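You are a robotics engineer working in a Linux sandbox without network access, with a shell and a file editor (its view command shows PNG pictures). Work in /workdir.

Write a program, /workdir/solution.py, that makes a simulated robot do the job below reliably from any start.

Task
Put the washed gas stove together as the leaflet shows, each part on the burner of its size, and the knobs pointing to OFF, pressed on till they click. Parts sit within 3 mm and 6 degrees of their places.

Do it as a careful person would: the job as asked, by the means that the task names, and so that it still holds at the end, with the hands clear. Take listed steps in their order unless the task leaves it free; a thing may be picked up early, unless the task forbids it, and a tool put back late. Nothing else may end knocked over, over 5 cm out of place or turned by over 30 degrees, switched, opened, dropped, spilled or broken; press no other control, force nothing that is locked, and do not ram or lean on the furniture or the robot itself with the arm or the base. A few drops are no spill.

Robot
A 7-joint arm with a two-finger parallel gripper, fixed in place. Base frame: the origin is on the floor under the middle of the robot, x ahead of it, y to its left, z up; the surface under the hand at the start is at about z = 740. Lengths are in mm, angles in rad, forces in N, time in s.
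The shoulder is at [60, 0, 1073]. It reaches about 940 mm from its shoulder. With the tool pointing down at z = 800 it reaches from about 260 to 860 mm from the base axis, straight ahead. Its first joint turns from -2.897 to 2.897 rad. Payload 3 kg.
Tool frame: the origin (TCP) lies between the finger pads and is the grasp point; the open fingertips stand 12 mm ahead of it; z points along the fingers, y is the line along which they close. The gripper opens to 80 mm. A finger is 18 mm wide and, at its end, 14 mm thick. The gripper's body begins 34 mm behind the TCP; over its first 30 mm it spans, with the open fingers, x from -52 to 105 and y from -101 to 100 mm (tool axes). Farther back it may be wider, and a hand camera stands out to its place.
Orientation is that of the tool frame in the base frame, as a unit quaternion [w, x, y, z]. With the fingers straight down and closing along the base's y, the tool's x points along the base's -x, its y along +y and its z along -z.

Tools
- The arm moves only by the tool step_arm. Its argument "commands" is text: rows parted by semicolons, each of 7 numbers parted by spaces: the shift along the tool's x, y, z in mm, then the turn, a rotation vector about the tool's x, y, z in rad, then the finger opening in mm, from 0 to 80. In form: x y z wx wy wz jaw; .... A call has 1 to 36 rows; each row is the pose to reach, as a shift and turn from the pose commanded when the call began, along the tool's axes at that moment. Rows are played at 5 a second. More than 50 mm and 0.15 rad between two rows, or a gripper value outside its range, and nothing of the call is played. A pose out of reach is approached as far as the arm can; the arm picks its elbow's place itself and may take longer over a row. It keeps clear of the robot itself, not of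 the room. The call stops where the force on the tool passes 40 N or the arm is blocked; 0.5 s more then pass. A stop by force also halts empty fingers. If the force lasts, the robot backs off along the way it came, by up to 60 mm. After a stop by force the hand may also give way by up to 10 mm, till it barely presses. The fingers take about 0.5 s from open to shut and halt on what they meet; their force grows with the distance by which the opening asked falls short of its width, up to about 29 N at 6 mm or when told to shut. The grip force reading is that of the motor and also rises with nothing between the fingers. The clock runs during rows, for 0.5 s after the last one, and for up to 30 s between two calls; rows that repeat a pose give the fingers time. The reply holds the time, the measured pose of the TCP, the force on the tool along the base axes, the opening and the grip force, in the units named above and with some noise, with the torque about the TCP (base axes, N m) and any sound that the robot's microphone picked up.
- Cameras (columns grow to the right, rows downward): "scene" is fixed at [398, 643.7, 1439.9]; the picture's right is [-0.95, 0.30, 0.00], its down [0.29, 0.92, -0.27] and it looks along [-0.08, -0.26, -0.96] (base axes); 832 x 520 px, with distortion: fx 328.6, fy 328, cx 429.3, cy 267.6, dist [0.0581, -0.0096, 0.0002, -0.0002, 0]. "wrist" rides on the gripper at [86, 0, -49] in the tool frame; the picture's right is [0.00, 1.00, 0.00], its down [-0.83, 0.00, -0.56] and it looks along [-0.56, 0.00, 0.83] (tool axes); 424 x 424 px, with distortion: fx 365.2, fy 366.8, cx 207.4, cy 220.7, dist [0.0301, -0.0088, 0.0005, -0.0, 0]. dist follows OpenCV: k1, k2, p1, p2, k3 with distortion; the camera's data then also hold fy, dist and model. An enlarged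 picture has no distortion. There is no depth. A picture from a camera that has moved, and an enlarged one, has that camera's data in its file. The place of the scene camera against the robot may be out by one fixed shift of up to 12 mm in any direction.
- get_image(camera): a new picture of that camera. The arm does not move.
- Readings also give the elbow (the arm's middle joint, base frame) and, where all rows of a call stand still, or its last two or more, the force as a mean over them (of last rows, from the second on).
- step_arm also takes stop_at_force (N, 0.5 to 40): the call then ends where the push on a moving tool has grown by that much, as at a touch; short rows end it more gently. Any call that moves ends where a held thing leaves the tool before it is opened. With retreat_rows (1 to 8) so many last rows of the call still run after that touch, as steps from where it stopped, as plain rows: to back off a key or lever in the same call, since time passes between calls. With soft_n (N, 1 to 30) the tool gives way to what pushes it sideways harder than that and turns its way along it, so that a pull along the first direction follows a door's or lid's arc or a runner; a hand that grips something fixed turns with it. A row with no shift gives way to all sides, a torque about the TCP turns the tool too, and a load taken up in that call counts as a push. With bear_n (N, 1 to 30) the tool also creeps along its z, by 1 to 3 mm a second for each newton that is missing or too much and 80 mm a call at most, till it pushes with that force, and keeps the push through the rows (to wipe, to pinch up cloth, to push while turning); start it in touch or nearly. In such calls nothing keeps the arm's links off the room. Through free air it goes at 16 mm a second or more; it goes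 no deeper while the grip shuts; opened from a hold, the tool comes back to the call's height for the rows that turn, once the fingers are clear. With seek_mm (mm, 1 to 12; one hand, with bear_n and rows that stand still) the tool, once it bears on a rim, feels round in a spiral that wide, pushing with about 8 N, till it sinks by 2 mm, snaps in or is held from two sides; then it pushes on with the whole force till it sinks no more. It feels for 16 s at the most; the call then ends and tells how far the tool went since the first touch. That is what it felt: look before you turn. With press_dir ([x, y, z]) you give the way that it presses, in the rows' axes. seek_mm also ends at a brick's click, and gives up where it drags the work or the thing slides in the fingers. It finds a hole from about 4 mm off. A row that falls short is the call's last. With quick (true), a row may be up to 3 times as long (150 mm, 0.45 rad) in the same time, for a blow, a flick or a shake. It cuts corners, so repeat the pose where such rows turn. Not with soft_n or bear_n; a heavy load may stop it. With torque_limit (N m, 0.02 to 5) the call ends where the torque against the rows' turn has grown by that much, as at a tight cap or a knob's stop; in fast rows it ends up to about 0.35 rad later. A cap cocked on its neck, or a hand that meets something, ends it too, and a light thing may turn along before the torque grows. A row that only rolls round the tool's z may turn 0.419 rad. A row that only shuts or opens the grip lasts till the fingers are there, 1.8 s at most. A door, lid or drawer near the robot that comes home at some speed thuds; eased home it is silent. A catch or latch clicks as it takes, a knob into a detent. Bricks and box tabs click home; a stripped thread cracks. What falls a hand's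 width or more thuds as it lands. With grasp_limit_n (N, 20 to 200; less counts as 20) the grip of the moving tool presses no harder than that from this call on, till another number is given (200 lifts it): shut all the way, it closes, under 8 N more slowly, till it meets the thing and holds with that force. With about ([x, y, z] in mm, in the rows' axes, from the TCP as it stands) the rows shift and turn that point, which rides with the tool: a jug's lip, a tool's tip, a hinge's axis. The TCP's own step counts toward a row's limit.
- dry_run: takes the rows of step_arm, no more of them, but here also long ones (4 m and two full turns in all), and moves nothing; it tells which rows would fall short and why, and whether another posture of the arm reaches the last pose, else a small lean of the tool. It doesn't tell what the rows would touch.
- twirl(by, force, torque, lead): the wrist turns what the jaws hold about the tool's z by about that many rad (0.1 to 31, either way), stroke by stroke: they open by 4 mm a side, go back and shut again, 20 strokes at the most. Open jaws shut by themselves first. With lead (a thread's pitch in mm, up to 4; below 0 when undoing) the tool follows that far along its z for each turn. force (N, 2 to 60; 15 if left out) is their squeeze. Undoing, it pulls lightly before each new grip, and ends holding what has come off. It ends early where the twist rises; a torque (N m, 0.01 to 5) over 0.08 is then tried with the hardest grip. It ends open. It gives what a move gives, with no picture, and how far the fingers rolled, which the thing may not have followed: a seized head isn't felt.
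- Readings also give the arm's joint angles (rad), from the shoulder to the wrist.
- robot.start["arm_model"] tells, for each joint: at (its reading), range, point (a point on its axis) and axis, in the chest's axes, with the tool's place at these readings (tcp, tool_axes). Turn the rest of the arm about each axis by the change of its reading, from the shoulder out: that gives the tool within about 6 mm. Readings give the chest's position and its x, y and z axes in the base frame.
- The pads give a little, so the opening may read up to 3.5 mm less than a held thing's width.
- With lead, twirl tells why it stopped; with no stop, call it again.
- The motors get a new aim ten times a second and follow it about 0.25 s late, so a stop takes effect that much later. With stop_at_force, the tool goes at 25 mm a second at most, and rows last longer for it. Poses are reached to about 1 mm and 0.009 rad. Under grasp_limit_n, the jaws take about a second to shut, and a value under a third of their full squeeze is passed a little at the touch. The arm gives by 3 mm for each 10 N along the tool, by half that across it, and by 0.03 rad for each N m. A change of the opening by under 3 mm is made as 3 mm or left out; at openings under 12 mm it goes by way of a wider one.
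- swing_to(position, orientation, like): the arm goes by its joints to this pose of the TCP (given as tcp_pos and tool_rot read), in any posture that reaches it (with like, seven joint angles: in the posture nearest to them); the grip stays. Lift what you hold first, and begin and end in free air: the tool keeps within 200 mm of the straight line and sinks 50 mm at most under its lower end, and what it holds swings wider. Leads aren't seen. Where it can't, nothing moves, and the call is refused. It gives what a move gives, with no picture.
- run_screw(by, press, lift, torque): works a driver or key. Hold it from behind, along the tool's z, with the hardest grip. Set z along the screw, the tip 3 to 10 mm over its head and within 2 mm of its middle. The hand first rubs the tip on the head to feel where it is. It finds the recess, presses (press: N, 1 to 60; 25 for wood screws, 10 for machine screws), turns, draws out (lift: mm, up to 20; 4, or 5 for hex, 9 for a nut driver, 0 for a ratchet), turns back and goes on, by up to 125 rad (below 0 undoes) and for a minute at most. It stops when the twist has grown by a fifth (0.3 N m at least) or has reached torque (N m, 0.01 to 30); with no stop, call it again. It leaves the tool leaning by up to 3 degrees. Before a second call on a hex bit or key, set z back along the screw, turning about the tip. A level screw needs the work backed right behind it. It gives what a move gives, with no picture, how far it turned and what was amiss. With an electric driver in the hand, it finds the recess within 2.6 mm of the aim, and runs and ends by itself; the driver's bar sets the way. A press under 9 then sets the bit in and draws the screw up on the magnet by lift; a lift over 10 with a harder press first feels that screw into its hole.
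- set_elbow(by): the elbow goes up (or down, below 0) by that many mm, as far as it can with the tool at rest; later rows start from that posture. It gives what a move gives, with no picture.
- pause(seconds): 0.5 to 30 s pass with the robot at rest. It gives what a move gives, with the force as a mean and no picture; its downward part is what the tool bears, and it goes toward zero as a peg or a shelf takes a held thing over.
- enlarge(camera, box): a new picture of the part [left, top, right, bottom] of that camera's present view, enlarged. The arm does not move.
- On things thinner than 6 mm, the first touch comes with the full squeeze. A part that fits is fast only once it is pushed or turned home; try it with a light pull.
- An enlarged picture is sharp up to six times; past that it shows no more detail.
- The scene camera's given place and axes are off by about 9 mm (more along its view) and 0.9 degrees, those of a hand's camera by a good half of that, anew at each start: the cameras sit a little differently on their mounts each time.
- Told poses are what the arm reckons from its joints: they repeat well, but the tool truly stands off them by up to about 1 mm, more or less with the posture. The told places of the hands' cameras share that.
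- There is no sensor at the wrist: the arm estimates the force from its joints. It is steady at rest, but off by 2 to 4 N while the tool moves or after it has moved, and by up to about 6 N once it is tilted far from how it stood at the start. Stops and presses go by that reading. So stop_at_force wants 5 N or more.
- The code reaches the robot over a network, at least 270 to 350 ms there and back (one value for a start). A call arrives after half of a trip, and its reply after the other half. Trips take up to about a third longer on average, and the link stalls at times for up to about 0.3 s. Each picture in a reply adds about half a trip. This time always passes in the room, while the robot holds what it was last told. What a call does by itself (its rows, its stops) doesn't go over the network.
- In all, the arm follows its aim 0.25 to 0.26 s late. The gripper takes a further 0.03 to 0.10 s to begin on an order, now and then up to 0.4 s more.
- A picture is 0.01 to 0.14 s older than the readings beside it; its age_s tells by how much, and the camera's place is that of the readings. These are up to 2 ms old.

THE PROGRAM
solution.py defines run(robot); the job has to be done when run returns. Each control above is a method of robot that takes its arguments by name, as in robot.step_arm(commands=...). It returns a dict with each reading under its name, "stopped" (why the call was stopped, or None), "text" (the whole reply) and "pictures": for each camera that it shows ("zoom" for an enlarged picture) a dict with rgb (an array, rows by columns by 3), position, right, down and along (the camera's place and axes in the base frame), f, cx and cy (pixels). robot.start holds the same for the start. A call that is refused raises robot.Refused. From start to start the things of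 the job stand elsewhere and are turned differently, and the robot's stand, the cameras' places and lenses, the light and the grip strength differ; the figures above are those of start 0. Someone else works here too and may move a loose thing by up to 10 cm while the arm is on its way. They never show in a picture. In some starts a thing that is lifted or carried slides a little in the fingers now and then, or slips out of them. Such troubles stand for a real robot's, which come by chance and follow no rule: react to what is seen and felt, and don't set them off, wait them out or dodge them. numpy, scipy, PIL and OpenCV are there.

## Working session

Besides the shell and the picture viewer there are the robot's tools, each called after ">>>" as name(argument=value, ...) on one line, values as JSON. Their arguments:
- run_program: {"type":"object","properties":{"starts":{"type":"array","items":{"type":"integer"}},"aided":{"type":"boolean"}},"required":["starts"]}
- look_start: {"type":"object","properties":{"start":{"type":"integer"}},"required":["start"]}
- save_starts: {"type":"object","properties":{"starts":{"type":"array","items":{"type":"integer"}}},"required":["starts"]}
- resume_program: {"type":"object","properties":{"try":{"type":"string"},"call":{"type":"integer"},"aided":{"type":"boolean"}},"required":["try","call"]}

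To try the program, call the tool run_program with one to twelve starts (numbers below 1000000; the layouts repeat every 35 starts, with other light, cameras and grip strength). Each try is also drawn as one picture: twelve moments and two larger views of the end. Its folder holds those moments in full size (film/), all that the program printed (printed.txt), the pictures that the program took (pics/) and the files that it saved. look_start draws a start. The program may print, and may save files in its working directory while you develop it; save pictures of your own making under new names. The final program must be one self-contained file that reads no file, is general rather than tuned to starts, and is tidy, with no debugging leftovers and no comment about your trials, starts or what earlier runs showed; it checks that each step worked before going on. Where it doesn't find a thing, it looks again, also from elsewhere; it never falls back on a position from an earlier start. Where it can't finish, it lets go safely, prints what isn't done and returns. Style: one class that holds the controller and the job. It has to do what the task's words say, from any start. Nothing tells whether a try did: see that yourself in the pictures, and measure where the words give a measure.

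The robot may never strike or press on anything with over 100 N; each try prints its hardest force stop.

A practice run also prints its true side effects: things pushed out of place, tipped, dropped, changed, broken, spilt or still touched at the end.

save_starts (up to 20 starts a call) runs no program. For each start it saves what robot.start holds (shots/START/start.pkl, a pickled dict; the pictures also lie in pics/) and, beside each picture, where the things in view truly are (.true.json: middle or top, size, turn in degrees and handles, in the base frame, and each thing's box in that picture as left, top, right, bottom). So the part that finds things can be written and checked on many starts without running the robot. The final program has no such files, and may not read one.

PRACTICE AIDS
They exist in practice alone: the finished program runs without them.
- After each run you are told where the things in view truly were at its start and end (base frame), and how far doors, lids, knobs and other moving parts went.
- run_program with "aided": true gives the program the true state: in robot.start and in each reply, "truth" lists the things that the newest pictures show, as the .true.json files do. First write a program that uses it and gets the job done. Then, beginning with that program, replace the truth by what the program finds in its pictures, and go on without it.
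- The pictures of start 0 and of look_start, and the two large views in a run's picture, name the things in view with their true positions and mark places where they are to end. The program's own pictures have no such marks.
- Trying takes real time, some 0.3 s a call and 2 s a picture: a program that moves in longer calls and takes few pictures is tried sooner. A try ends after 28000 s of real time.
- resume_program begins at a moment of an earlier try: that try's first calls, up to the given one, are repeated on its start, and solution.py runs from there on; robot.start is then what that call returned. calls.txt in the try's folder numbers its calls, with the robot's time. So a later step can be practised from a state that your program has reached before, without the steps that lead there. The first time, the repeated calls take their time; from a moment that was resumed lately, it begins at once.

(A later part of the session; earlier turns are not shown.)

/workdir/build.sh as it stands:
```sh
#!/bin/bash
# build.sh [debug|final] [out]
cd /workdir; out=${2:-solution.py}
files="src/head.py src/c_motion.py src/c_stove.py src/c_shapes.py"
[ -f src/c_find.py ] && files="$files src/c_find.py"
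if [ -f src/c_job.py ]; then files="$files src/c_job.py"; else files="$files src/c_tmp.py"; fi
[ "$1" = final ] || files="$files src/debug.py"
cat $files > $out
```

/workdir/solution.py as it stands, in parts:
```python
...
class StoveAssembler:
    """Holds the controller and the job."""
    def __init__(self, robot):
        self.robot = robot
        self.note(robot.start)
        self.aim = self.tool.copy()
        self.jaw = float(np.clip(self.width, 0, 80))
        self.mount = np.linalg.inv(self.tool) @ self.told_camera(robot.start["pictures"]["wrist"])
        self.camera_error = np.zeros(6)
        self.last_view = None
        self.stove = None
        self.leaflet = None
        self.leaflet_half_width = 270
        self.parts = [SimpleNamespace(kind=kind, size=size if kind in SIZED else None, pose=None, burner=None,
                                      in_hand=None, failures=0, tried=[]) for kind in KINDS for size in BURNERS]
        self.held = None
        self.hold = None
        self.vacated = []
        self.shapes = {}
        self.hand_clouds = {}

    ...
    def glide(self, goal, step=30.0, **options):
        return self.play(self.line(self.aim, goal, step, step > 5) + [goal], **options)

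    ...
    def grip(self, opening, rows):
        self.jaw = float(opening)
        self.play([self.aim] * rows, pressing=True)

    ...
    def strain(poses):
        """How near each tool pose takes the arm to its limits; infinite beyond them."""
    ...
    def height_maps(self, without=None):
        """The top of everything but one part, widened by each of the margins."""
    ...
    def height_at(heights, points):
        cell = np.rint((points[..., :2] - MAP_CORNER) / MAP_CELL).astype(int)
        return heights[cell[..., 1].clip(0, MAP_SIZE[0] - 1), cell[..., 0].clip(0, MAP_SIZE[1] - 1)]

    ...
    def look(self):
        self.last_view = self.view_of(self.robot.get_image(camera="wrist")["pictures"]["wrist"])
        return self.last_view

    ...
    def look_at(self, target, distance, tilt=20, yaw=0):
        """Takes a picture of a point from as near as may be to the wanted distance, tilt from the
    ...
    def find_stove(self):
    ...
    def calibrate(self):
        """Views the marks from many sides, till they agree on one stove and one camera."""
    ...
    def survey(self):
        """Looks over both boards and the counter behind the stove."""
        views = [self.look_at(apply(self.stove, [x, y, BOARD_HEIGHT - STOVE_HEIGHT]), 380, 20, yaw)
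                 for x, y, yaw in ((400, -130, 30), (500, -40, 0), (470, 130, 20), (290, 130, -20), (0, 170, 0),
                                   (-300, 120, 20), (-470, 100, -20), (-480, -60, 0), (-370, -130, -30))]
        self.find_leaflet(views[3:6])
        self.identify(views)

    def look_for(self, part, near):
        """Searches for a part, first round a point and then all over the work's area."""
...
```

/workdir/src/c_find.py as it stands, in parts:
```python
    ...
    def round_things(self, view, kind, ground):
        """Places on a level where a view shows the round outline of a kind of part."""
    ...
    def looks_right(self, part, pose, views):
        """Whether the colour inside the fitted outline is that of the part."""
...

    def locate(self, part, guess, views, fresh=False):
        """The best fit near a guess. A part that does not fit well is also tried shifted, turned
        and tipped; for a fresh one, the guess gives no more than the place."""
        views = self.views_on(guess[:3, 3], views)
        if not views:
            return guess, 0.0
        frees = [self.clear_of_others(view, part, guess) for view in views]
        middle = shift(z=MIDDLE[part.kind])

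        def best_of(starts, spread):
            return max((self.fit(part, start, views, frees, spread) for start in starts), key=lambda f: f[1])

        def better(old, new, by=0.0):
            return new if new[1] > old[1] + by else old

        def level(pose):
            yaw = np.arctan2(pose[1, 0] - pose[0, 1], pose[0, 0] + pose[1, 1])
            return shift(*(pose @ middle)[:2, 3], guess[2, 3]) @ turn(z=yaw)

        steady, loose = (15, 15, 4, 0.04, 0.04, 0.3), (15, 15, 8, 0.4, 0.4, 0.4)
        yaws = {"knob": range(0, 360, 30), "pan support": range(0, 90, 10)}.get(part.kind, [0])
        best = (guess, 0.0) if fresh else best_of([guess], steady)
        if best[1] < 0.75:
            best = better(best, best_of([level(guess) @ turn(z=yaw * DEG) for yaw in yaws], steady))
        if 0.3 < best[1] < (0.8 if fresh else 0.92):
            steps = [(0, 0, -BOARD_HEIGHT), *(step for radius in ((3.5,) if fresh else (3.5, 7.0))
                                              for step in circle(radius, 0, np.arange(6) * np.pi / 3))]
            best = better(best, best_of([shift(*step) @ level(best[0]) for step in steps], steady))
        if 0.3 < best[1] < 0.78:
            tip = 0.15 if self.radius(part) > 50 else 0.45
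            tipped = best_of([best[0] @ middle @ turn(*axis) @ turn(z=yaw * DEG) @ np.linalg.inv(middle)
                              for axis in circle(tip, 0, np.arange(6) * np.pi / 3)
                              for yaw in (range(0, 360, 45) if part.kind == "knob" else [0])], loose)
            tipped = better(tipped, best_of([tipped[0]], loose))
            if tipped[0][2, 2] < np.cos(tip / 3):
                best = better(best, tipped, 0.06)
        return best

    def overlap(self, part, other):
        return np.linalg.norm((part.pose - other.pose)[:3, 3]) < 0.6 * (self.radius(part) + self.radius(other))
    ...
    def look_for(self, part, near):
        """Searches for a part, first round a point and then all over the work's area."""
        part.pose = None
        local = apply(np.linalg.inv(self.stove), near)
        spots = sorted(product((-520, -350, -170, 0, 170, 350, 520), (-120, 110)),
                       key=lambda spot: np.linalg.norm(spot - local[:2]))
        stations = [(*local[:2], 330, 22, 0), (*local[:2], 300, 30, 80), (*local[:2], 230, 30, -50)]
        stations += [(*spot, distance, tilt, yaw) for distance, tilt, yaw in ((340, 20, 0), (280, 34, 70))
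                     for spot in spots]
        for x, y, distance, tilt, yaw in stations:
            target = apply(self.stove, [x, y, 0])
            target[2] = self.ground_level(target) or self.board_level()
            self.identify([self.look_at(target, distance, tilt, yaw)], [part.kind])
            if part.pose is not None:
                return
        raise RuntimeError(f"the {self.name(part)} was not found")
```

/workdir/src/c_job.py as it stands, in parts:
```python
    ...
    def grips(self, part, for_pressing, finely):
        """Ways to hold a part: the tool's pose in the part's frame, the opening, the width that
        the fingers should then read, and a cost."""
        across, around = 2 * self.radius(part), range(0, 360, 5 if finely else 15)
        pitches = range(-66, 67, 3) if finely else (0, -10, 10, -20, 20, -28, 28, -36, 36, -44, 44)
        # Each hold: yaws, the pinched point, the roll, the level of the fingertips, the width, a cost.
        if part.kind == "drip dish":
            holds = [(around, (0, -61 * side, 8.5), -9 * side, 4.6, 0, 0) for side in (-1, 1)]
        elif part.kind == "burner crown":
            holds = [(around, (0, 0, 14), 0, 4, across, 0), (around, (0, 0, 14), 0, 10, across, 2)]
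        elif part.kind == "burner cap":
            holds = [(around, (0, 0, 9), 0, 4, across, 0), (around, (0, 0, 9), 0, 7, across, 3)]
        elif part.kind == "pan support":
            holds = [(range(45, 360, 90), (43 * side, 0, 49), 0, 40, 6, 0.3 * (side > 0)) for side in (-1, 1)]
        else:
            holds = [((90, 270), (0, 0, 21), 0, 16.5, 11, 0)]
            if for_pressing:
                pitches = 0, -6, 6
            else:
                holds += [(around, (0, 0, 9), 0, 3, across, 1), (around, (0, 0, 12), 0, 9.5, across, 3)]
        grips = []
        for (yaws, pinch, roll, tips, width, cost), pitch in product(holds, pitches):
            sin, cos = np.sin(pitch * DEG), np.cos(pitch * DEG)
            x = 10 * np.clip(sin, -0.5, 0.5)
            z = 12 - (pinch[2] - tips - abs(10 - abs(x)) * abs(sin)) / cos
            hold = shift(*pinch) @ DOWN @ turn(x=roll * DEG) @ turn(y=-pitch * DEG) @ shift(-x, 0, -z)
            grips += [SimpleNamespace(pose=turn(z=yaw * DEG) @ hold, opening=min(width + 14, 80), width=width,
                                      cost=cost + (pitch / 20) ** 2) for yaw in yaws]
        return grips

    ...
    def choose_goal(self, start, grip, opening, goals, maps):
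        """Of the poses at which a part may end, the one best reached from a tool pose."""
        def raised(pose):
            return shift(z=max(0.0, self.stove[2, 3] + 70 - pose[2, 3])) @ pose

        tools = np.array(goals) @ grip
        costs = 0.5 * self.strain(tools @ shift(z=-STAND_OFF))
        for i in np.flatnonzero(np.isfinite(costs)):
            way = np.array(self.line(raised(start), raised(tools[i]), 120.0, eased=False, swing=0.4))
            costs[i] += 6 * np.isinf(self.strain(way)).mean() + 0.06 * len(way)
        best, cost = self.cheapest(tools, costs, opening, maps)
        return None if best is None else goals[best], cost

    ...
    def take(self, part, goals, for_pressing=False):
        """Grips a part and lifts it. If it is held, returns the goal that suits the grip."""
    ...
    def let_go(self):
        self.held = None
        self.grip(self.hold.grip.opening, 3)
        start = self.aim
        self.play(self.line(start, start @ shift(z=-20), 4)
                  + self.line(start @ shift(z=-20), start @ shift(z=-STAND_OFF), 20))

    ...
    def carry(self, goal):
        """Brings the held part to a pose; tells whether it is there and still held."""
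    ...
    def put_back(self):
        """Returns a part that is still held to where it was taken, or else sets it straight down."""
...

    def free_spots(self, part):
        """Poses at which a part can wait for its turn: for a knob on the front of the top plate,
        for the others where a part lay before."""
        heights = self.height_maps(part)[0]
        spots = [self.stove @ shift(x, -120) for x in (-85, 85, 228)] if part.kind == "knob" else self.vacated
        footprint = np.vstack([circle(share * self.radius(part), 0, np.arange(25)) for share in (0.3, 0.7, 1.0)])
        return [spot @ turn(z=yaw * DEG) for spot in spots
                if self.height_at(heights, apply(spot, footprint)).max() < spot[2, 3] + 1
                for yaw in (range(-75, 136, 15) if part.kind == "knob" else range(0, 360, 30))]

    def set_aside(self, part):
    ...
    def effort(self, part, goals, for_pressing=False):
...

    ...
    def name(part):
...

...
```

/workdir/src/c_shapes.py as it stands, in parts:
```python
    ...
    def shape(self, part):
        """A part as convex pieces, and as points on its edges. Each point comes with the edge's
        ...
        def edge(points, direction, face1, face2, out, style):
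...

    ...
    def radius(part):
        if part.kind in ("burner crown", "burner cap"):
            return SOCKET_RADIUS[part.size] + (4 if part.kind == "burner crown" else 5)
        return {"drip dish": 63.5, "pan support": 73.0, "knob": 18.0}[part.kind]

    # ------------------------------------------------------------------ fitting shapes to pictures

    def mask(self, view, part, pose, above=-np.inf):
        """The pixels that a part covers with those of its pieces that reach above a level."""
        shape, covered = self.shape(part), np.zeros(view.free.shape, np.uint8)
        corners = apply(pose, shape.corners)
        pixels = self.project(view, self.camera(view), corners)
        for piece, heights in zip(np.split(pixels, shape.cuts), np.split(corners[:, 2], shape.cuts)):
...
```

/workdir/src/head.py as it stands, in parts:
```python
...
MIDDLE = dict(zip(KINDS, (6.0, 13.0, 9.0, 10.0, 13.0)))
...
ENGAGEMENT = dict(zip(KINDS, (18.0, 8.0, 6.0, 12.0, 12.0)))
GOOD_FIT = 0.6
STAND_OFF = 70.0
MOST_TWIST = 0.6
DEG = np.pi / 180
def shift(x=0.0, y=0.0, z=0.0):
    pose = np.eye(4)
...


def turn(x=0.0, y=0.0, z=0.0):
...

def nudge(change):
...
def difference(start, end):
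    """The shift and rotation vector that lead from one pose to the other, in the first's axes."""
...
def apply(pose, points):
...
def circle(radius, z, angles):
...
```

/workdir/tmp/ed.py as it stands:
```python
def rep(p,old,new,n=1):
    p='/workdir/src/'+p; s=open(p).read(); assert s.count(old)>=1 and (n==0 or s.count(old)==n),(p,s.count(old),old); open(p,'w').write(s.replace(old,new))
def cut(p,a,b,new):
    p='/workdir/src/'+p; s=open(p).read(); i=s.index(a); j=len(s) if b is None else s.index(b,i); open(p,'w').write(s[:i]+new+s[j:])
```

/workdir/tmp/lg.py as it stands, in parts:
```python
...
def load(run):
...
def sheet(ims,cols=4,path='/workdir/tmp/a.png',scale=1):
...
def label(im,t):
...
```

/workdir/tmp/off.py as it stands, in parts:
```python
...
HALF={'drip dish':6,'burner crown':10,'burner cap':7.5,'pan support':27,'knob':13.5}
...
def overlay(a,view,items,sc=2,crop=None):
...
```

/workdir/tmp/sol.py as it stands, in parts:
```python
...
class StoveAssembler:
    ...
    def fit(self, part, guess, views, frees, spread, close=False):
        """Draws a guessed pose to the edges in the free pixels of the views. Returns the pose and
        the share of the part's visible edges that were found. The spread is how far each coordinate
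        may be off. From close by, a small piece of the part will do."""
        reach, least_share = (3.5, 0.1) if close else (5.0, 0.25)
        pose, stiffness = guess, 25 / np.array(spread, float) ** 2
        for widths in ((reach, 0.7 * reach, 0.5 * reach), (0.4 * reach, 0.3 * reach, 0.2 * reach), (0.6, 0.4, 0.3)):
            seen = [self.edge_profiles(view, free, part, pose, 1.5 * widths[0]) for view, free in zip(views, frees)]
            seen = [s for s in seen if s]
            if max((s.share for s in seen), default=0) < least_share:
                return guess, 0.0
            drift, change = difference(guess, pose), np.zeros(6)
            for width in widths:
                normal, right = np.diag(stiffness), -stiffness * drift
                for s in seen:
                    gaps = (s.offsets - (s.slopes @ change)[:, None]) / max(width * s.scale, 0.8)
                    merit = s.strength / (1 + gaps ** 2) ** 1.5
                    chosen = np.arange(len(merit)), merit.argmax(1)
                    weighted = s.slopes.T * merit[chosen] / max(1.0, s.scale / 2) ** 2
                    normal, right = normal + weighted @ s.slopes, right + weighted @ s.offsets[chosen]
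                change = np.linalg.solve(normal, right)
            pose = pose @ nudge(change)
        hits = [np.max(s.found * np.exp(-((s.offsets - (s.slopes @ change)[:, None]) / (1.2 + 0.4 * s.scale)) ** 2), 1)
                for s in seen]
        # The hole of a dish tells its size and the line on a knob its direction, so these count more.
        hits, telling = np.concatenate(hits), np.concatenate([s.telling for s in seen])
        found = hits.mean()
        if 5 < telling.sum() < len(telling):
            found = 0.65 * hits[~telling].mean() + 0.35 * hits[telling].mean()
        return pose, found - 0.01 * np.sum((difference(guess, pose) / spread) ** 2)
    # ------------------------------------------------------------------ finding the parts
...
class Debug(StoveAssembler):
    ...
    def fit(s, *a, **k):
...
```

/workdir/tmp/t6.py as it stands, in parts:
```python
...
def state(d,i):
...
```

```bash
cd /workdir/tmp && python - <<'E'
from ed import *
rep('head.py', 'GOOD_FIT = 0.6\n', '''WAIST = {"burner crown": 14.0, "burner cap": 8.75, "knob": 7.5}
GOOD_FIT = 0.6
''')
rep('c_job.py', '''        # Each hold: yaws, the pinched point, the roll, the level of the fingertips, the width, a cost.
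        if part.kind == "drip dish":
''', '''        frame = np.eye(4)
        # Each hold: yaws, the pinched point, the roll, the level of the fingertips, the width, a cost.
        if self.overturned(part, part.pose):
            waist, axis = apply(part.pose, [0, 0, WAIST[part.kind]]), part.pose[:3, 2]
            frame = np.linalg.inv(part.pose) @ shift(*waist) @ turn(z=np.arctan2(axis[1], axis[0]))
            tips = max(self.lowest(part, part.pose) + 1.2 - waist[2], -10)
            holds = [(around if axis[2] < -0.99 else (0, 180), (0, 0, 0), 0, tips, across, 0)]
        elif part.kind == "drip dish":
''')
rep('c_job.py', '''            grips += [SimpleNamespace(pose=turn(z=yaw * DEG) @ hold, opening=min(width + 14, 80), width=width,
                                      cost=cost + (pitch / 20) ** 2) for yaw in yaws]''', '''            grips += [SimpleNamespace(pose=frame @ turn(z=yaw * DEG) @ hold, opening=min(width + 14, 80),
                                      width=width, cost=cost + (pitch / 20) ** 2) for yaw in yaws]''')
rep('c_job.py', '''        costs = 0.5 * self.strain(tools @ shift(z=-STAND_OFF))
''', '''        slope = np.abs(tools[:, 2, 1])
        costs = np.where(slope < 0.2, 5 * slope + 0.5 * self.strain(tools @ shift(z=-STAND_OFF)), np.inf)
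''')
rep('c_job.py', '''    def free_spots(self, part):
        """Poses at which a part can wait for its turn: for a knob on the front of the top plate,
        for the others where a part lay before."""
        heights = self.height_maps(part)[0]
        spots = [self.stove @ shift(x, -120) for x in (-85, 85, 228)] if part.kind == "knob" else self.vacated
        footprint = np.vstack([circle(share * self.radius(part), 0, np.arange(25)) for share in (0.3, 0.7, 1.0)])
        return [spot @ turn(z=yaw * DEG) for spot in spots
                if self.height_at(heights, apply(spot, footprint)).max() < spot[2, 3] + 1
                for yaw in (range(-75, 136, 15) if part.kind == "knob" else range(0, 360, 30))]
''', '''    def clear_spots(self, part, on_plate):
        """Empty places on the front of the top plate, or else where parts lay before."""
        heights = self.height_maps(part)[0]
        spots = [self.stove @ shift(x, -120) for x in (-85, 85, 228)] if on_plate else self.vacated
        footprint = np.vstack([circle(share * self.radius(part), 0, np.arange(25)) for share in (0.3, 0.7, 1.0)])
        return [spot for spot in spots if self.height_at(heights, apply(spot, footprint)).max() < spot[2, 3] + 1]

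    def free_spots(self, part):
        """Poses at which a part can wait for its turn."""
        knob = part.kind == "knob"
        return [spot @ turn(z=yaw * DEG) for spot in self.clear_spots(part, knob)
                for yaw in (range(-75, 136, 15) if knob else range(0, 360, 30))]

    def righting_poses(self, part, tilt):
        """Poses just over the top plate in which a part is tilted towards the front. A cap, which
        cannot rest on its side, is held so low that it swings round in the fingers on its way in
        over the edge."""
        lean, waist = turn(x=tilt * DEG), shift(z=-WAIST[part.kind])
        spins = [lean @ turn(z=spin * DEG) @ waist for spin in range(0, 360, 5)]
        highest = 0.5 * self.radius(part) + 3 if part.kind == "burner cap" else np.inf
        return [spot @ shift(z=min(1.5 - self.lowest(part, spin), highest)) @ spin
                for spot in self.clear_spots(part, True) for spin in spins]

    def turn_up(self, part):
        """Turns an overturned part as far towards upright as a change of the hand's lean allows."""
        options = (self.righting_poses(part, tilt) for tilt in (0, 25, 50, 90, 100, 115, 130, 160)
                   if np.cos(min(tilt + 95, 180) * DEG) <= part.pose[2, 2])
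        goal = self.take(part, next((goals for goals in options if self.effort(part, goals) < 20), []))
        if goal is not None and self.carry(shift(*self.stove[:3, 1] * -80) @ goal):
            self.glide(goal @ np.linalg.inv(part.in_hand), 3)
            self.let_go()
            self.look_for(part, goal[:3, 3])
        self.put_back()
''')
rep('c_shapes.py', '''        return {"drip dish": 63.5, "pan support": 73.0, "knob": 18.0}[part.kind]
''', '''        return {"drip dish": 63.5, "pan support": 73.0, "knob": 18.0}[part.kind]

    def lowest(self, part, pose):
        return apply(pose, self.shape(part).corners)[:, 2].min()

    @staticmethod
    def overturned(part, pose):
        return part.kind in WAIST and pose[2, 2] < 0.5
''')
E
cat > ../src/exp1.py <<'E'

class Debug(Debug):
    fake = False
    def plan(s, part, goals, for_pressing=False):
        if not s.fake: return super().plan(part, goals, for_pressing)
        F = shift(z=WAIST[part.kind]) @ turn(x=np.pi) @ shift(z=-WAIST[part.kind]); real = part.pose; part.pose = real @ F
        plan = StoveAssembler.plan(s, part, goals, for_pressing); part.pose = real
        if plan: plan = SimpleNamespace(grip=SimpleNamespace(**{**vars(plan.grip), 'pose': F @ plan.grip.pose}), goal=plan.goal @ F, cost=plan.cost)
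        if plan: print('  fake plan', round(plan.cost, 1), 'lean', np.degrees(np.arccos(-(part.pose @ plan.grip.pose)[2, 2])).round(), np.degrees(np.arccos(-(plan.goal @ plan.grip.pose)[2, 2])).round())
        return plan
    def show(s, part, near):
        for d, t, y in ((200, 35, 0), (330, 22, 80), (150, 30, -50), (140, 8, 120)):
            s.look_at(near, d, t, y)
        print('  truth', [(t['centre'], t['tilt'], t['yaw']) for t in s.robot.truth if t['name'].endswith(s.name(part)) and np.linalg.norm(near - t['centre']) < 150], 'pics', len(s.log))
    def spoil(s, part):
        print('SPOIL', s.name(part)); s.fake = True; t0 = time.process_time()
        options = ((tilt, s.righting_poses(part, tilt)) for tilt in (90, 100, 115, 130))
        tilt, goals = next(o for o in options if s.effort(part, o[1]) < 20); print('  tilt', tilt, time.process_time() - t0)
        goal = s.take(part, goals); s.fake = False
        if goal is not None and s.carry(shift(*s.stove[:3, 1] * -80) @ goal):
            T = goal @ np.linalg.inv(part.in_hand); A = s.aim
            for k in (0.3, 0.45, 0.6, 1):
                s.glide(A @ nudge(k * difference(A, T)), 3); print('   F', s.reply['ft_force'], s.width); s.look()
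            s.let_go(); part.pose = shift(*goal[:2, 3], s.stove[2, 3]); s.show(part, goal[:3, 3])
    def assemble(s):
        s.find_stove(); s.calibrate(); s.survey()
        for i in EXP[int(abs(s.stove[0, 3] - s.stove[1, 3]) > 200)]:
            s.spoil(s.parts[i])
EXP = ((7, 4, 12), (6, 3, 13))
E
cd /workdir && ./build.sh debug && cat src/exp1.py >> solution.py && python -c "import solution"
```

```text
(no output)
```

>>> run_program(starts=[0,31], aided=true)

```text
start 0: the program ran to its end; ended at 394 s after 148 calls; force stops 0; side effects: none; picture: runs/026_start0/film.png
truly, at the start (base frame, mm): gas stove middle [417.0, 389.0, 782.0], turned -45.0 degrees; large drip dish middle [833.0, 43.0, 754.0], turned -46.0 degrees; large burner crown middle [223.0, 760.0, 758.0], turned -45.0 degrees; large burner cap middle [727.0, 110.0, 755.0], turned -46.0 degrees; pan support middle [-21.0, 700.0, 775.0], turned -45.0 degrees; small drip dish middle [722.0, -65.0, 754.0], turned -46.0 degrees; small burner crown middle [32.0, 583.0, 758.0], turned -45.0 degrees; small burner cap middle [718.0, 219.0, 755.0], turned -46.0 degrees; pan support middle [155.0, 643.0, 775.0], turned -30.0 degrees; medium drip dish middle [579.0, 63.0, 754.0], turned -50.0 degrees; medium burner crown middle [93.0, 525.0, 758.0], turned -45.0 degrees; medium burner cap middle [643.0, 163.0, 755.0], turned 121.0 degrees; pan support middle [99.0, 820.0, 775.0], turned -15.0 degrees; stove knob middle [279.0, 697.0, 761.0], turned -45.0 degrees; stove knob middle [763.0, 277.0, 761.0], turned -127.0 degrees; stove knob middle [791.0, 194.0, 761.0], turned -26.0 degrees
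truly, at the end (base frame, mm): gas stove middle [417.0, 389.0, 782.0], turned -45.0 degrees; large drip dish middle [833.0, 43.0, 754.0], turned -46.0 degrees; large burner crown middle [223.0, 760.0, 758.0], turned -45.0 degrees; large burner cap middle [727.0, 110.0, 755.0], turned -46.0 degrees; pan support middle [-21.0, 700.0, 775.0], turned -45.0 degrees; small drip dish middle [722.0, -65.0, 754.0], turned -46.0 degrees; small burner crown middle [403.0, 158.0, 750.0], turned -149.0 degrees; small burner cap middle [295.0, 385.0, 813.0], turned 37.0 degrees; pan support middle [155.0, 644.0, 775.0], turned -30.0 degrees; medium drip dish middle [579.0, 63.0, 754.0], turned -50.0 degrees; medium burner crown middle [93.0, 525.0, 758.0], turned -45.0 degrees; medium burner cap middle [643.0, 163.0, 755.0], turned 121.0 degrees; pan support middle [99.0, 820.0, 775.0], turned -15.0 degrees; stove knob middle [520.0, 180.0, 824.0], turned 132.0 degrees; stove knob middle [763.0, 277.0, 761.0], turned -127.0 degrees; stove knob middle [791.0, 194.0, 761.0], turned -26.0 degrees
 Not done: large drip dish, small drip dish, medium drip dish, large burner crown, small burner crown, medium burner crown, large burner cap, small burner cap, medium burner cap, pan support, pan suppo 
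calls 148 pics 61 sim 394.3 cpu 104

start 31: the program ran to its end; ended at 367 s after 140 calls; force stops 0; side effects: cook crown0 on the floor; picture: runs/026_start31/film.png
truly, at the start (base frame, mm): gas stove middle [520.0, 30.0, 782.0], turned -90.0 degrees; large drip dish middle [580.0, -507.0, 754.0], turned -90.0 degrees; large burner crown middle [645.0, 430.0, 758.0], turned -90.0 degrees; large burner cap middle [550.0, -385.0, 755.0], turned -90.0 degrees; pan support middle [430.0, 560.0, 775.0], turned -90.0 degrees; small drip dish middle [404.0, -509.0, 754.0], turned 0.0 degrees; small burner crown middle [376.0, 420.0, 758.0], turned -97.0 degrees; small burner cap middle [620.0, -300.0, 755.0], turned -90.0 degrees; pan support middle [515.0, 395.0, 775.0], turned -75.0 degrees; medium drip dish middle [420.0, -345.0, 754.0], turned -90.0 degrees; medium burner crown middle [387.0, 355.0, 758.0], turned -90.0 degrees; medium burner cap middle [540.0, -290.0, 755.0], turned -90.0 degrees; pan support middle [600.0, 560.0, 775.0], turned -60.0 degrees; stove knob middle [640.0, 345.0, 761.0], turned -90.0 degrees; stove knob middle [692.0, -413.0, 761.0], turned -177.0 degrees; stove knob middle [702.0, -478.0, 761.0], turned -138.0 degrees
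truly, at the end (base frame, mm): gas stove middle [520.0, 30.0, 782.0], turned -90.0 degrees; large drip dish middle [580.0, -507.0, 754.0], turned -90.0 degrees; large burner crown middle [412.0, -343.0, 10.0], turned -34.0 degrees; large burner cap middle [431.0, 115.0, 813.0], turned -45.0 degrees; pan support middle [430.0, 560.0, 775.0], turned -90.0 degrees; small drip dish middle [404.0, -509.0, 754.0], turned 0.0 degrees; small burner crown middle [376.0, 420.0, 758.0], turned -97.0 degrees; small burner cap middle [620.0, -300.0, 755.0], turned -90.0 degrees; pan support middle [515.0, 395.0, 775.0], turned -75.0 degrees; medium drip dish middle [420.0, -345.0, 754.0], turned -90.0 degrees; medium burner crown middle [387.0, 355.0, 758.0], turned -90.0 degrees; medium burner cap middle [540.0, -290.0, 755.0], turned -90.0 degrees; pan support middle [600.0, 560.0, 775.0], turned -60.0 degrees; stove knob middle [445.0, -192.0, 824.0], turned 86.0 degrees; stove knob middle [692.0, -413.0, 761.0], turned -177.0 degrees; drip dish board middle [535.0, -415.0, 744.0], turned -90.0 degrees
 Not done: large drip dish, small drip dish, medium drip dish, large burner crown, small burner crown, medium burner crown, large burner cap, small burner cap, medium burner cap, pan support, pan suppo 
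calls 140 pics 60 sim 367.1 cpu 147
```

```bash
cd /workdir && for d in runs/026*; do cut -c1-170 $d/diag.txt | grep -v "^  still\|^  locate\|Not done" | tail -42; done
```

```text
  untwist 2 1 [ 1.01 -0.53 -0.69] -> [ 0.61 -0.43 -0.33] [ 0. -0.  0.]
  untwist 9 1 [ 0.05 -0.53 -0.68] -> [-0.34 -0.43 -0.32] [0. 0. 0.]
  untwist 16 2 [ 0.46 -0.21  0.74] -> [ 1.08 -0.16  0.1 ] [0. 0. 0.]
calibrated (11, 38, np.float64(0.136)) [ 1.22 -6.27  0.83 -1.15  2.95  5.23] stove [436.02 407.33 806.18] -44.97 pics 16
  untwist 36 3 [ 1.19  0.13 -0.67] -> [ 0.82  0.02 -0.32] [-1. -0. 30.]
leaflet [  8. 176. -66.] 8 216 missing []
SPOIL small burner cap
  fake plan 17.3 lean 28.0 52.0
  tilt 100 22.098786858999997
  fake plan 17.3 lean 28.0 52.0
  load pic 27 True w 44.5 q 0.82/0.82 off [-0.1 -1.  -0.1] [ 0.3 -0.  -0. ] vs truth [1.  1.  0.9] tilt 0.9/0 dyaw 0.0
  load pic 28 True w 44.5 q 0.82/0.84 off [ 0.2 -0.9  0.4] [ 0.4 -0.1 -0. ] vs truth [ 0.9 -0.2 -0.4] tilt 80.1/81 dyaw 0.0
   F [2.0, 0.3, -3.0] 44.5
   F [0.0, -1.7, -1.6] 44.5
   F [4.3, 0.0, -2.4] 44.5
   F [3.4, 1.0, -2.4] 44.5
  untwist 78 1 [ 1.45  0.87 -0.66] -> [ 1.03  0.74 -0.12] [-0.  1.  1.]
  truth [([295.0, 385.0, 813.0], 180, 37.0)] pics 37
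SPOIL small burner crown
  fake plan 5.2 lean 24.0 56.0
  tilt 100 16.502765815000004
  fake plan 5.2 lean 24.0 56.0
  load pic 39 True w 41.4 q 0.93/0.93 off [-0.2 -0.   0.8] [ 0.  -0.2  0.1] vs truth [ 0.1 -0.1  0. ] tilt 0.1/0 dyaw 0.0
  load pic 40 True w 41.4 q 0.89/0.89 off [-0.2  0.1  0.8] [-0.1  0.   0.1] vs truth [-0.   0.1 -0.8] tilt 79.8/80 dyaw 0.0
   F [2.0, 1.0, -2.1] 41.4
   F [2.3, 0.0, -4.3] 41.4
   F [1.2, 0.0, -4.0] 41.4
   F [2.3, 0.1, -2.5] 41.4
  truth [([415.0, 258.0, 827.0], 90, 136.0)] pics 49
SPOIL knob
  fake plan 13.9 lean 9.0 56.0
  tilt 115 6.02942720099999
  fake plan 13.9 lean 9.0 56.0
  load pic 51 True w 34.2 q 0.99/0.99 off [-0.5 -0.2  3.6] [-0.2 -0.  -0.4] vs truth [ 0.2 -1.  -0.6] tilt 0.3/0 dyaw -1.3
  load pic 52 True w 34.0 q 0.99/0.99 off [-0.4  0.1  3.8] [-0.2 -0.  -0.4] vs truth [-0.2 -0.2 -1.4] tilt 65.2/64 dyaw -14.2
   F [3.3, 0.3, -1.9] 34.0
   F [2.1, -0.5, -1.6] 34.0
   F [1.9, 0.7, -2.7] 34.0
   F [2.4, 0.9, -1.5] 34.0
  untwist 139 2 [ 0.97 -0.12 -0.65] -> [ 0.4  -0.09 -0.07] [-0.  0. -0.]
  truth [([520.0, 180.0, 824.0], 89, 132.0)] pics 61
calibrated (11, 37, np.float64(0.126)) [ 2.2   3.61 -6.25 -1.93  4.23 -8.9 ] stove [546.53  30.39 806.09] -89.95 pics 14
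leaflet [-48. 222. -66.] -2 216 missing []
SPOIL large burner cap
  fake plan 5.7 lean 28.0 52.0
  tilt 100 82.45034105
  fake plan 5.7 lean 28.0 52.0
  load pic 25 True w 64.7 q 0.64/0.64 off [-0.4 -0.4 -0.5] [ 0.5 -0.9 -0.1] vs truth [0.5 0.4 0.7] tilt 1.4/0 dyaw 0.0
  untwist 55 1 [-0.16  0.8  -0.69] -> [-0.53  0.67 -0.25] [ 0. -0.  0.]
  load pic 26 True w 64.7 q 0.85/0.85 off [ 0.5 -0.  -0.2] [ 0.9 -1.  -0.1] vs truth [ 0.1  0.3 -0.4] tilt 79.7/81 dyaw 0.0
   F [-6.6, 0.8, 0.0] 64.7
   F [-5.6, 1.3, 0.8] 64.7
   F [-4.3, 0.5, 1.0] 64.7
   F [-1.6, -0.2, 0.3] 64.7
  truth [([431.0, 115.0, 813.0], 180, -45.0)] pics 35
SPOIL large burner crown
  fake plan 5.0 lean 28.0 62.0
  tilt 90 1.3224170969999989
  fake plan 5.0 lean 28.0 62.0
  load pic 37 True w 63.6 q 0.94/0.94 off [-0.7 -0.1  0.2] [ 0.1 -0.3 -0. ] vs truth [-0.9  0.4 -0.3] tilt 0.1/0 dyaw 0.0
  load pic 38 True w 63.6 q 0.92/0.92 off [-0.1  0.2  0.6] [ 0.1 -0.4 -0. ] vs truth [-0.4 -0.  -1.5] tilt 90.2/90 dyaw 0.0
   F [-1.3, 1.9, -1.5] 63.6
   F [-1.9, 1.4, -2.1] 63.6
   F [-2.4, 0.5, -0.8] 63.6
   F [-1.6, 0.6, -0.6] 63.6
  untwist 97 1 [ 0.44  0.77 -0.61] -> [ 0.18  0.69 -0.31] [-0.  0.  0.]
  truth [([423.0, -56.0, 836.0], 90, 90.0)] pics 47
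SPOIL knob
  fake plan 20.9 lean 24.0 56.0
  fake plan 13.3 lean 12.0 53.0
  tilt 115 9.571598968000018
  fake plan 13.3 lean 12.0 53.0
  fake plan 13.2 lean 12.0 53.0
    <genexpr> err [1.1 1.1 4.5] F [0.5, 0.2, 1.8] w 49.6
  load pic 50 True w 34.3 q 0.82/0.84 off [-0.4  0.5  3.2] [-0.4 -0.1 -0.1] vs truth [-0.9 -1.6 -0.4] tilt 0.3/0 dyaw -1.5
   ! 119 travel carry ['heard: thud, thud'] [ 352. -198.  833.]
  load pic 51 True w 34.1 q 0.80/0.80 off [-0.8  0.2  3.6] [-0.4 -0.1 -0.1] vs truth [-0.7  0.3 -1.5] tilt 64.9/62 dyaw -15.9
   F [-2.3, 0.5, 0.0] 34.1
   F [-3.7, 2.2, 1.9] 34.1
   F [-0.5, 2.2, 0.3] 34.1
   F [-2.1, 1.7, 0.4] 34.1
  untwist 130 1 [ 0.33  0.77 -0.76] -> [-0.04  0.62 -0.32] [0. 0. 0.]
  truth [([445.0, -192.0, 824.0], 90, 86.0)] pics 60
```

```bash
cd /workdir/tmp && python - <<'E'
from lg import *
A=load('026_start0')['log']; B=load('026_start31')['log']
ims=[label(A[i]['picture']['rgb'],f'0:{i}') for i in (28,30,32,33,35,45,47,57,59,60)]+[label(B[i]['picture']['rgb'],f'31:{i}') for i in (31,32,33,56,58)]
sheet(ims,5,scale=0.7)
E
```

```text
(no output)
```

View /workdir/tmp/a.png

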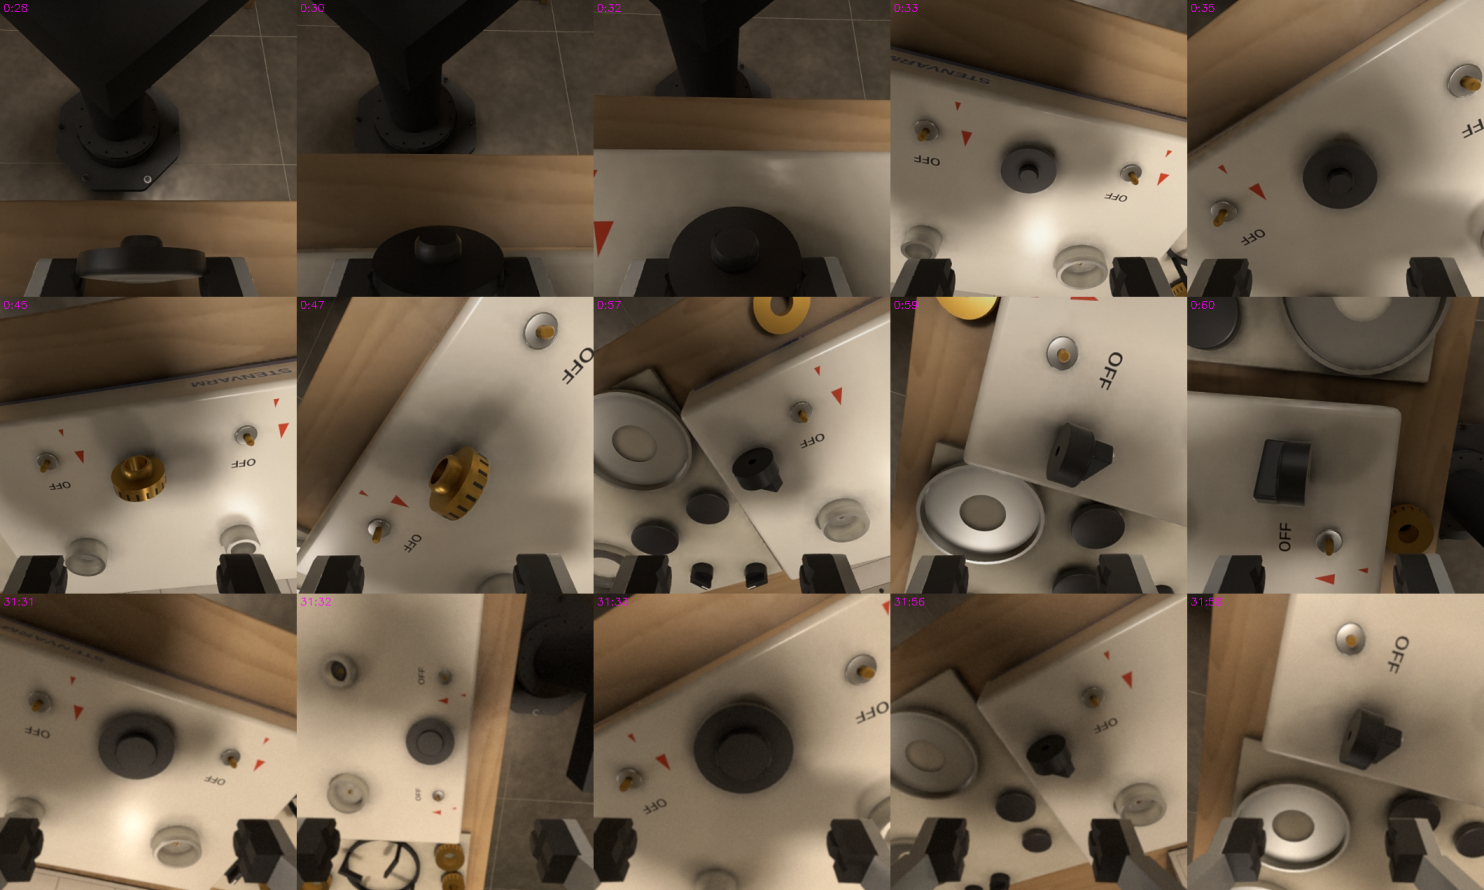

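```bash
cd /workdir/tmp && python - <<'E'
from ed import *
rep('c_shapes.py', '''        the share of the part's visible edges that were found. The spread is how far each coordinate
        may be off. From close by, a small piece of the part will do."""''', '''        the share of the part's visible edges that were found. The spread is how far it may be off
        along and about the base's axes. From close by, a small piece of the part will do."""''')
rep('c_shapes.py', '''        pose, stiffness = guess, 25 / np.array(spread, float) ** 2
''', '''        slack = np.kron(np.eye(2), guess[:3, :3]) / np.array(spread)[:, None]
        pose, stiffness = guess, 25 * slack.T @ slack
''')
rep('c_shapes.py', "normal, right = np.diag(stiffness), -stiffness * drift", "normal, right = stiffness, -stiffness @ drift")
rep('c_shapes.py', "np.sum((difference(guess, pose) / spread) ** 2)", "np.sum((slack @ difference(guess, pose)) ** 2)")
rep('c_find.py', '''    def locate(self, part, guess, views, fresh=False):
''', '''    def rests(self, part, pose):
        """The ways in which a small part may lie at the place of a pose after it has tumbled."""
        leans = [turn(z=yaw * DEG) @ turn(y=tilt * DEG) @ turn(z=spin * DEG) @ shift(z=-MIDDLE[part.kind])
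                 for tilt, yaws, spins in RESTS[part.kind] for yaw, spin in product(yaws, spins)]
        x, y, _ = apply(pose, [0, 0, MIDDLE[part.kind]])
        return [shift(x, y, self.lowest(part, pose) - self.lowest(part, lean)) @ lean for lean in leans]

    def locate(self, part, guess, views, fresh=False):
''')
rep('head.py', 'GOOD_FIT = 0.6\n', '''# How a small part may come to rest other than upright: its tilt, the tilt's directions, turns about its axis.
RESTS = {"burner crown": [(180, [0], [0]), (90, range(0, 360, 30), [0])],
         "burner cap": [(180, [0], [0])],
         "knob": [(180, range(0, 180, 45), [0]), (136, range(0, 360, 30), [0]),
                  (90, range(0, 360, 30), range(0, 360, 45))]}
GOOD_FIT = 0.6
''')
rep('c_job.py', '''        """Poses just over the top plate in which a part is tilted towards the front. A cap, which
        cannot rest on its side, is held so low that it swings round in the fingers on its way in
        over the edge."""''', '''        """Poses just over the top plate in which a part is tilted towards the front. A cap or crown,
        which would roll off on its side, is held so low that the stove's edge swings it round in
        the fingers on the way in."""''')
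rep('c_job.py', '''highest = 0.5 * self.radius(part) + 3 if part.kind == "burner cap" else np.inf''', '''highest = np.inf if part.kind == "knob" else 15.5''')
rep('c_job.py', "min(1.5 - self.lowest(part, spin), highest)", "min(2.5 - self.lowest(part, spin), highest)")
rep('c_job.py', '''(0, 25, 50, 90, 100, 115, 130, 160)
                   if np.cos(min(tilt + 95, 180) * DEG)''', '''(0, 25, 50, 90, 100, 110, 180)
                   if np.cos(min(tilt + 85, 180) * DEG)''')
E
../build.sh debug tmp/sol.py; cat > t30.py <<'E'
from t6 import *
ims=[]
for run,idx,kind,size in (('026_start0',(57,58,59,60),'knob',None),('026_start31',(56,57,58,59),'knob',None),('026_start0',(45,46,47,48),'burner crown','small'),('026_start31',(43,44,45,46),'burner crown','large')):
    d=load(run)
    for i in idx:
        a,v,l=state(d,i); p=SimpleNamespace(kind=kind,size=size)
        a.parts=[q for q in a.parts if (q.kind,q.size)!=(kind,size)]
        T=[t for t in l['truth'] if t['name'].endswith(a.name(p)) and t['tilt']>60]
        if not T: continue
        t=T[0]; pl=[q for q in a.round_things(v,kind,a.stove[2,3]) if np.linalg.norm(q.pose[:2,3]-t['centre'][:2])<30 and q.size==size]
        g=max(pl,key=lambda q:q.score).pose if pl else shift(*t['centre'][:2],a.stove[2,3])
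        up=a.locate(p,g,[v],True); t0=time.time()
        R=sorted((a.fit(p,r,[v],[v.free],(15,15,4,.3,.3,.3)) for r in a.rests(p,g)),key=lambda f:-f[1])
        c=apply(R[0][0],[0,0,HALF[kind]])
        print(run,i,'place',[(round(float(q.score),2),(q.pose[:2,3]-t['centre'][:2]).round().tolist()) for q in pl],'up %.2f'%up[1],'rest',[(round(float(r[1]),2),round(tilt(r[0]))) for r in R[:4]],(c-t['centre']).round(1),'%.1fs'%(time.time()-t0),a.looks_right(p,g,[v]),a.looks_right(p,R[0][0],[v]))
        ims.append(overlay(a,v,[(p,R[0][0])],1))
sheet(ims,4,scale=.7)
E
OMP_NUM_THREADS=1 python t30.py
```

```text
026_start0 57 place [(0.47, [-2.0, -5.0])] up 0.63 rest [(0.9, 89), (0.9, 89), (0.86, 88), (0.86, 88)] [ 0.1  0.  -0.1] 1.4s True True
026_start0 58 place [(0.54, [-1.0, 1.0])] up 0.52 rest [(0.88, 89), (0.88, 89), (0.72, 90), (0.72, 90)] [-0.3 -0.1  0.2] 1.1s True True
026_start0 59 place [(0.46, [3.0, 2.0])] up 0.34 rest [(0.66, 89), (0.66, 89), (0.58, 130), (0.55, 129)] [-0.1  0.4  0.2] 0.9s True True
026_start0 60 place [(0.41, [0.0, -1.0])] up 0.46 rest [(0.72, 100), (0.72, 100), (0.71, 99), (0.71, 99)] [ 0.6  0.3 -2.4] 0.8s True True
026_start31 56 place [(0.45, [-4.0, -1.0])] up 0.59 rest [(0.93, 89), (0.93, 89), (0.72, 90), (0.72, 90)] [ 1.  -0.2 -0.5] 0.6s True True
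026_start31 57 place [(0.56, [1.0, 2.0])] up 0.47 rest [(0.93, 88), (0.93, 88), (0.83, 91), (0.83, 91)] [ 0.4 -0.1  0.2] 1.3s True True
026_start31 58 place [(0.51, [4.0, 2.0])] up 0.41 rest [(0.88, 89), (0.88, 89), (0.54, 136), (0.49, 134)] [ 0.2  0.2 -0.4] 1.1s True True
026_start31 59 place [(0.43, [0.0, 0.0])] up 0.41 rest [(0.67, 87), (0.66, 87), (0.57, 98), (0.57, 98)] [-0.1 -0.4  0.4] 1.3s True True
026_start0 45 place [(0.61, [9.0, 6.0])] up 0.72 rest [(0.76, 88), (0.73, 93), (0.69, 87), (0.57, 91)] [1.2 0.7 0.2] 0.2s True True
026_start0 46 place [(0.39, [8.0, 10.0])] up 0.66 rest [(0.6, 77), (0.5, 93), (0.5, 86), (0.49, 90)] [6.9 0.4 3.3] 0.2s True True
026_start0 47 place [(0.42, [14.0, 4.0])] up 0.54 rest [(0.5, 79), (0.48, 82), (0.47, 85), (0.47, 88)] [4.7 1.  3.1] 0.2s True True
026_start0 48 place [(0.35, [7.0, 8.0])] up 0.41 rest [(0.44, 94), (0.43, 86), (0.42, 92), (0.41, 88)] [8.8 8.4 0.4] 0.1s True True
026_start31 43 place [(0.61, [23.0, -5.0])] up 0.60 rest [(0.53, 175), (0.48, 88), (0.46, 89), (0.45, 84)] [ 25.4  -4.7 -19.7] 0.3s True True
026_start31 44 place [(0.3, [21.0, 5.0])] up 0.28 rest [(0.41, 91), (0.37, 89), (0.36, 90), (0.35, 92)] [22.1  5.6  1.9] 0.2s False False
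026_start31 45 place [(0.34, [21.0, -7.0]), (0.3, [4.0, -4.0])] up 0.54 rest [(0.44, 178), (0.44, 92), (0.42, 95), (0.4, 90)] [ 20.6  -6.8 -20. ] 0.3s True True
026_start31 46 place [] up 0.39 rest [(0.67, 93), (0.67, 86), (0.4, 89), (0.4, 91)] [-0.7 -0.1  0.5] 0.1s False True
```

```bash
cd /workdir/tmp && python - <<'E'
from ed import *
rep('head.py', '''# How a small part may come to rest other than upright: its tilt, the tilt's directions, turns about its axis.
RESTS = {"burner crown": [(180, [0], [0]), (90, range(0, 360, 30), [0])],
         "burner cap": [(180, [0], [0])],
         "knob": [(180, range(0, 180, 45), [0]), (136, range(0, 360, 30), [0]),
                  (90, range(0, 360, 30), range(0, 360, 45))]}
''', '''# How a knob can lie other than upright: its tilt, the direction of that, and its turn about its own axis.
KNOB_RESTS = [*product([180], range(0, 180, 45), [0]), *product([136], range(0, 360, 30), [0]),
              *product([90], range(0, 360, 30), range(0, 360, 45))]
''')
cut('c_find.py', '    def rests(self, part, pose):', '    def locate(', '''    def rests(self, part, upright):
        """The poses in which an overturned knob may lie at the place of an upright one."""
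        leans = [turn(z=yaw * DEG) @ turn(y=tilt * DEG) @ turn(z=spin * DEG) @ shift(z=-MIDDLE[part.kind])
                 for tilt, yaw, spin in KNOB_RESTS]
        return [shift(*upright[:3, 3]) @ shift(z=-self.lowest(part, lean)) @ lean for lean in leans]

''')
rep('c_find.py', '''        yaws = {"knob": range(0, 360, 30), "pan support": range(0, 90, 10)}.get(part.kind, [0])
''', '''        if self.overturned(part, guess):
            return best_of([guess], tumbled)
        yaws = {"knob": range(0, 360, 30), "pan support": range(0, 90, 10)}.get(part.kind, [0])
''')
rep('c_find.py', '''        steady, loose = (15, 15, 4, 0.04, 0.04, 0.3), (15, 15, 8, 0.4, 0.4, 0.4)
''', '''        steady, loose = (15, 15, 4, 0.04, 0.04, 0.3), (15, 15, 8, 0.4, 0.4, 0.4)
        tumbled = (15, 15, 4, 0.25, 0.25, 0.3)
''')
rep('c_find.py', '''                best = better(best, tipped, 0.06)
''', '''                best = better(best, tipped, 0.06)
        if part.kind == "knob" and part.kind in self.strayed and best[1] < 0.8:
            best = better(best, best_of(self.rests(part, level(best[0])), tumbled), 0.08)
''')
rep('c_find.py', '''        part.pose = None
''', '''        part.pose = None
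        self.strayed.add(part.kind)
''')
rep('head.py', '''        self.vacated = []
''', '''        self.vacated = []
        self.strayed = set()
''')
E
cat > ../src/exp1.py <<'E'

class Debug(Debug):
    fake = False
    def plan(s, part, goals, for_pressing=False):
        if not s.fake: return super().plan(part, goals, for_pressing)
        F = shift(z=WAIST[part.kind]) @ turn(x=np.pi) @ shift(z=-WAIST[part.kind]); real = part.pose; part.pose = real @ F
        plan = StoveAssembler.plan(s, part, goals, for_pressing); part.pose = real
        if plan: plan = SimpleNamespace(grip=SimpleNamespace(**{**vars(plan.grip), 'pose': F @ plan.grip.pose}), goal=plan.goal @ F, cost=plan.cost)
        if plan: print('  fake plan', round(plan.cost, 1), 'lean', np.degrees(np.arccos(-(part.pose @ plan.grip.pose)[2, 2])).round(), np.degrees(np.arccos(-(plan.goal @ plan.grip.pose)[2, 2])).round())
        return plan
    def show(s, part, near):
        for d, t, y in ((200, 35, 0), (330, 22, 80), (125, 34, -30), (140, 8, 120), (330, 22, 0), (290, 20, -50)):
            s.look_at(near, d, t, y)
        T = [(t['centre'], t['tilt'], t['yaw']) for t in s.robot.truth if t['name'].endswith(s.name(part)) and np.linalg.norm(near - t['centre']) < 150]
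        print('  truth', T, 'pics', len(s.log)); s.events.append(f'{s.name(part)} {[t[1] for t in T]}')
    def spoil(s, part, tilts=(100, 110), show=True):
        print('SPOIL', s.name(part)); s.fake = True; t0 = time.process_time()
        options = ((tilt, s.righting_poses(part, tilt)) for tilt in tilts)
        tilt, goals = next((o for o in options if s.effort(part, o[1]) < 20), (None, [])); print('  tilt', tilt, time.process_time() - t0)
        goal = s.take(part, goals); s.fake = False
        if goal is not None and s.carry(shift(*s.stove[:3, 1] * -80) @ goal):
            T = goal @ np.linalg.inv(part.in_hand); A = s.aim; F = []
            for k in (0.3, 0.4, 0.5, 1):
                s.glide(A @ nudge(k * difference(A, T)), 3); F.append(round(float(np.linalg.norm(s.reply['ft_force']))))
            print('   F', F, s.width); s.look()
            s.let_go(); part.pose = shift(*goal[:2, 3], s.stove[2, 3])
            if show: s.show(part, goal[:3, 3])
            return True
        s.put_back()
    def assemble(s):
        s.find_stove(); s.calibrate(); s.survey()
        n = int(s.robot.start['pictures']['wrist']['rgb'].sum()) % 6
        s.spoil(s.parts[3 + n % 3]); s.spoil(s.parts[6 + (n + 1) % 3])
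        k = s.parts[12]
        if s.spoil(k, show=False):
            s.look_for(k, k.pose[:3, 3]); s.spoil(k, (25, 50) if n % 2 else (50,))
E
cd /workdir && ./build.sh debug && cat src/exp1.py >> solution.py && python -c "import solution"
```

```text
Traceback (most recent call last):
  File "<stdin>", line 36, in <module>
  File "/workdir/tmp/ed.py", line 2, in rep
    p='/workdir/src/'+p; s=open(p).read(); assert s.count(old)>=1 and (n==0 or s.count(old)==n),(p,s.count(old),old); open(p,'w').write(s.replace(old,new))
                                                  ^^^^^^^^^^^^^^^^^^^^^^^^^^^^^^^^^^^^^^^^^^^^^
AssertionError: ('/workdir/src/head.py', 0, '        self.vacated = []\n')
```

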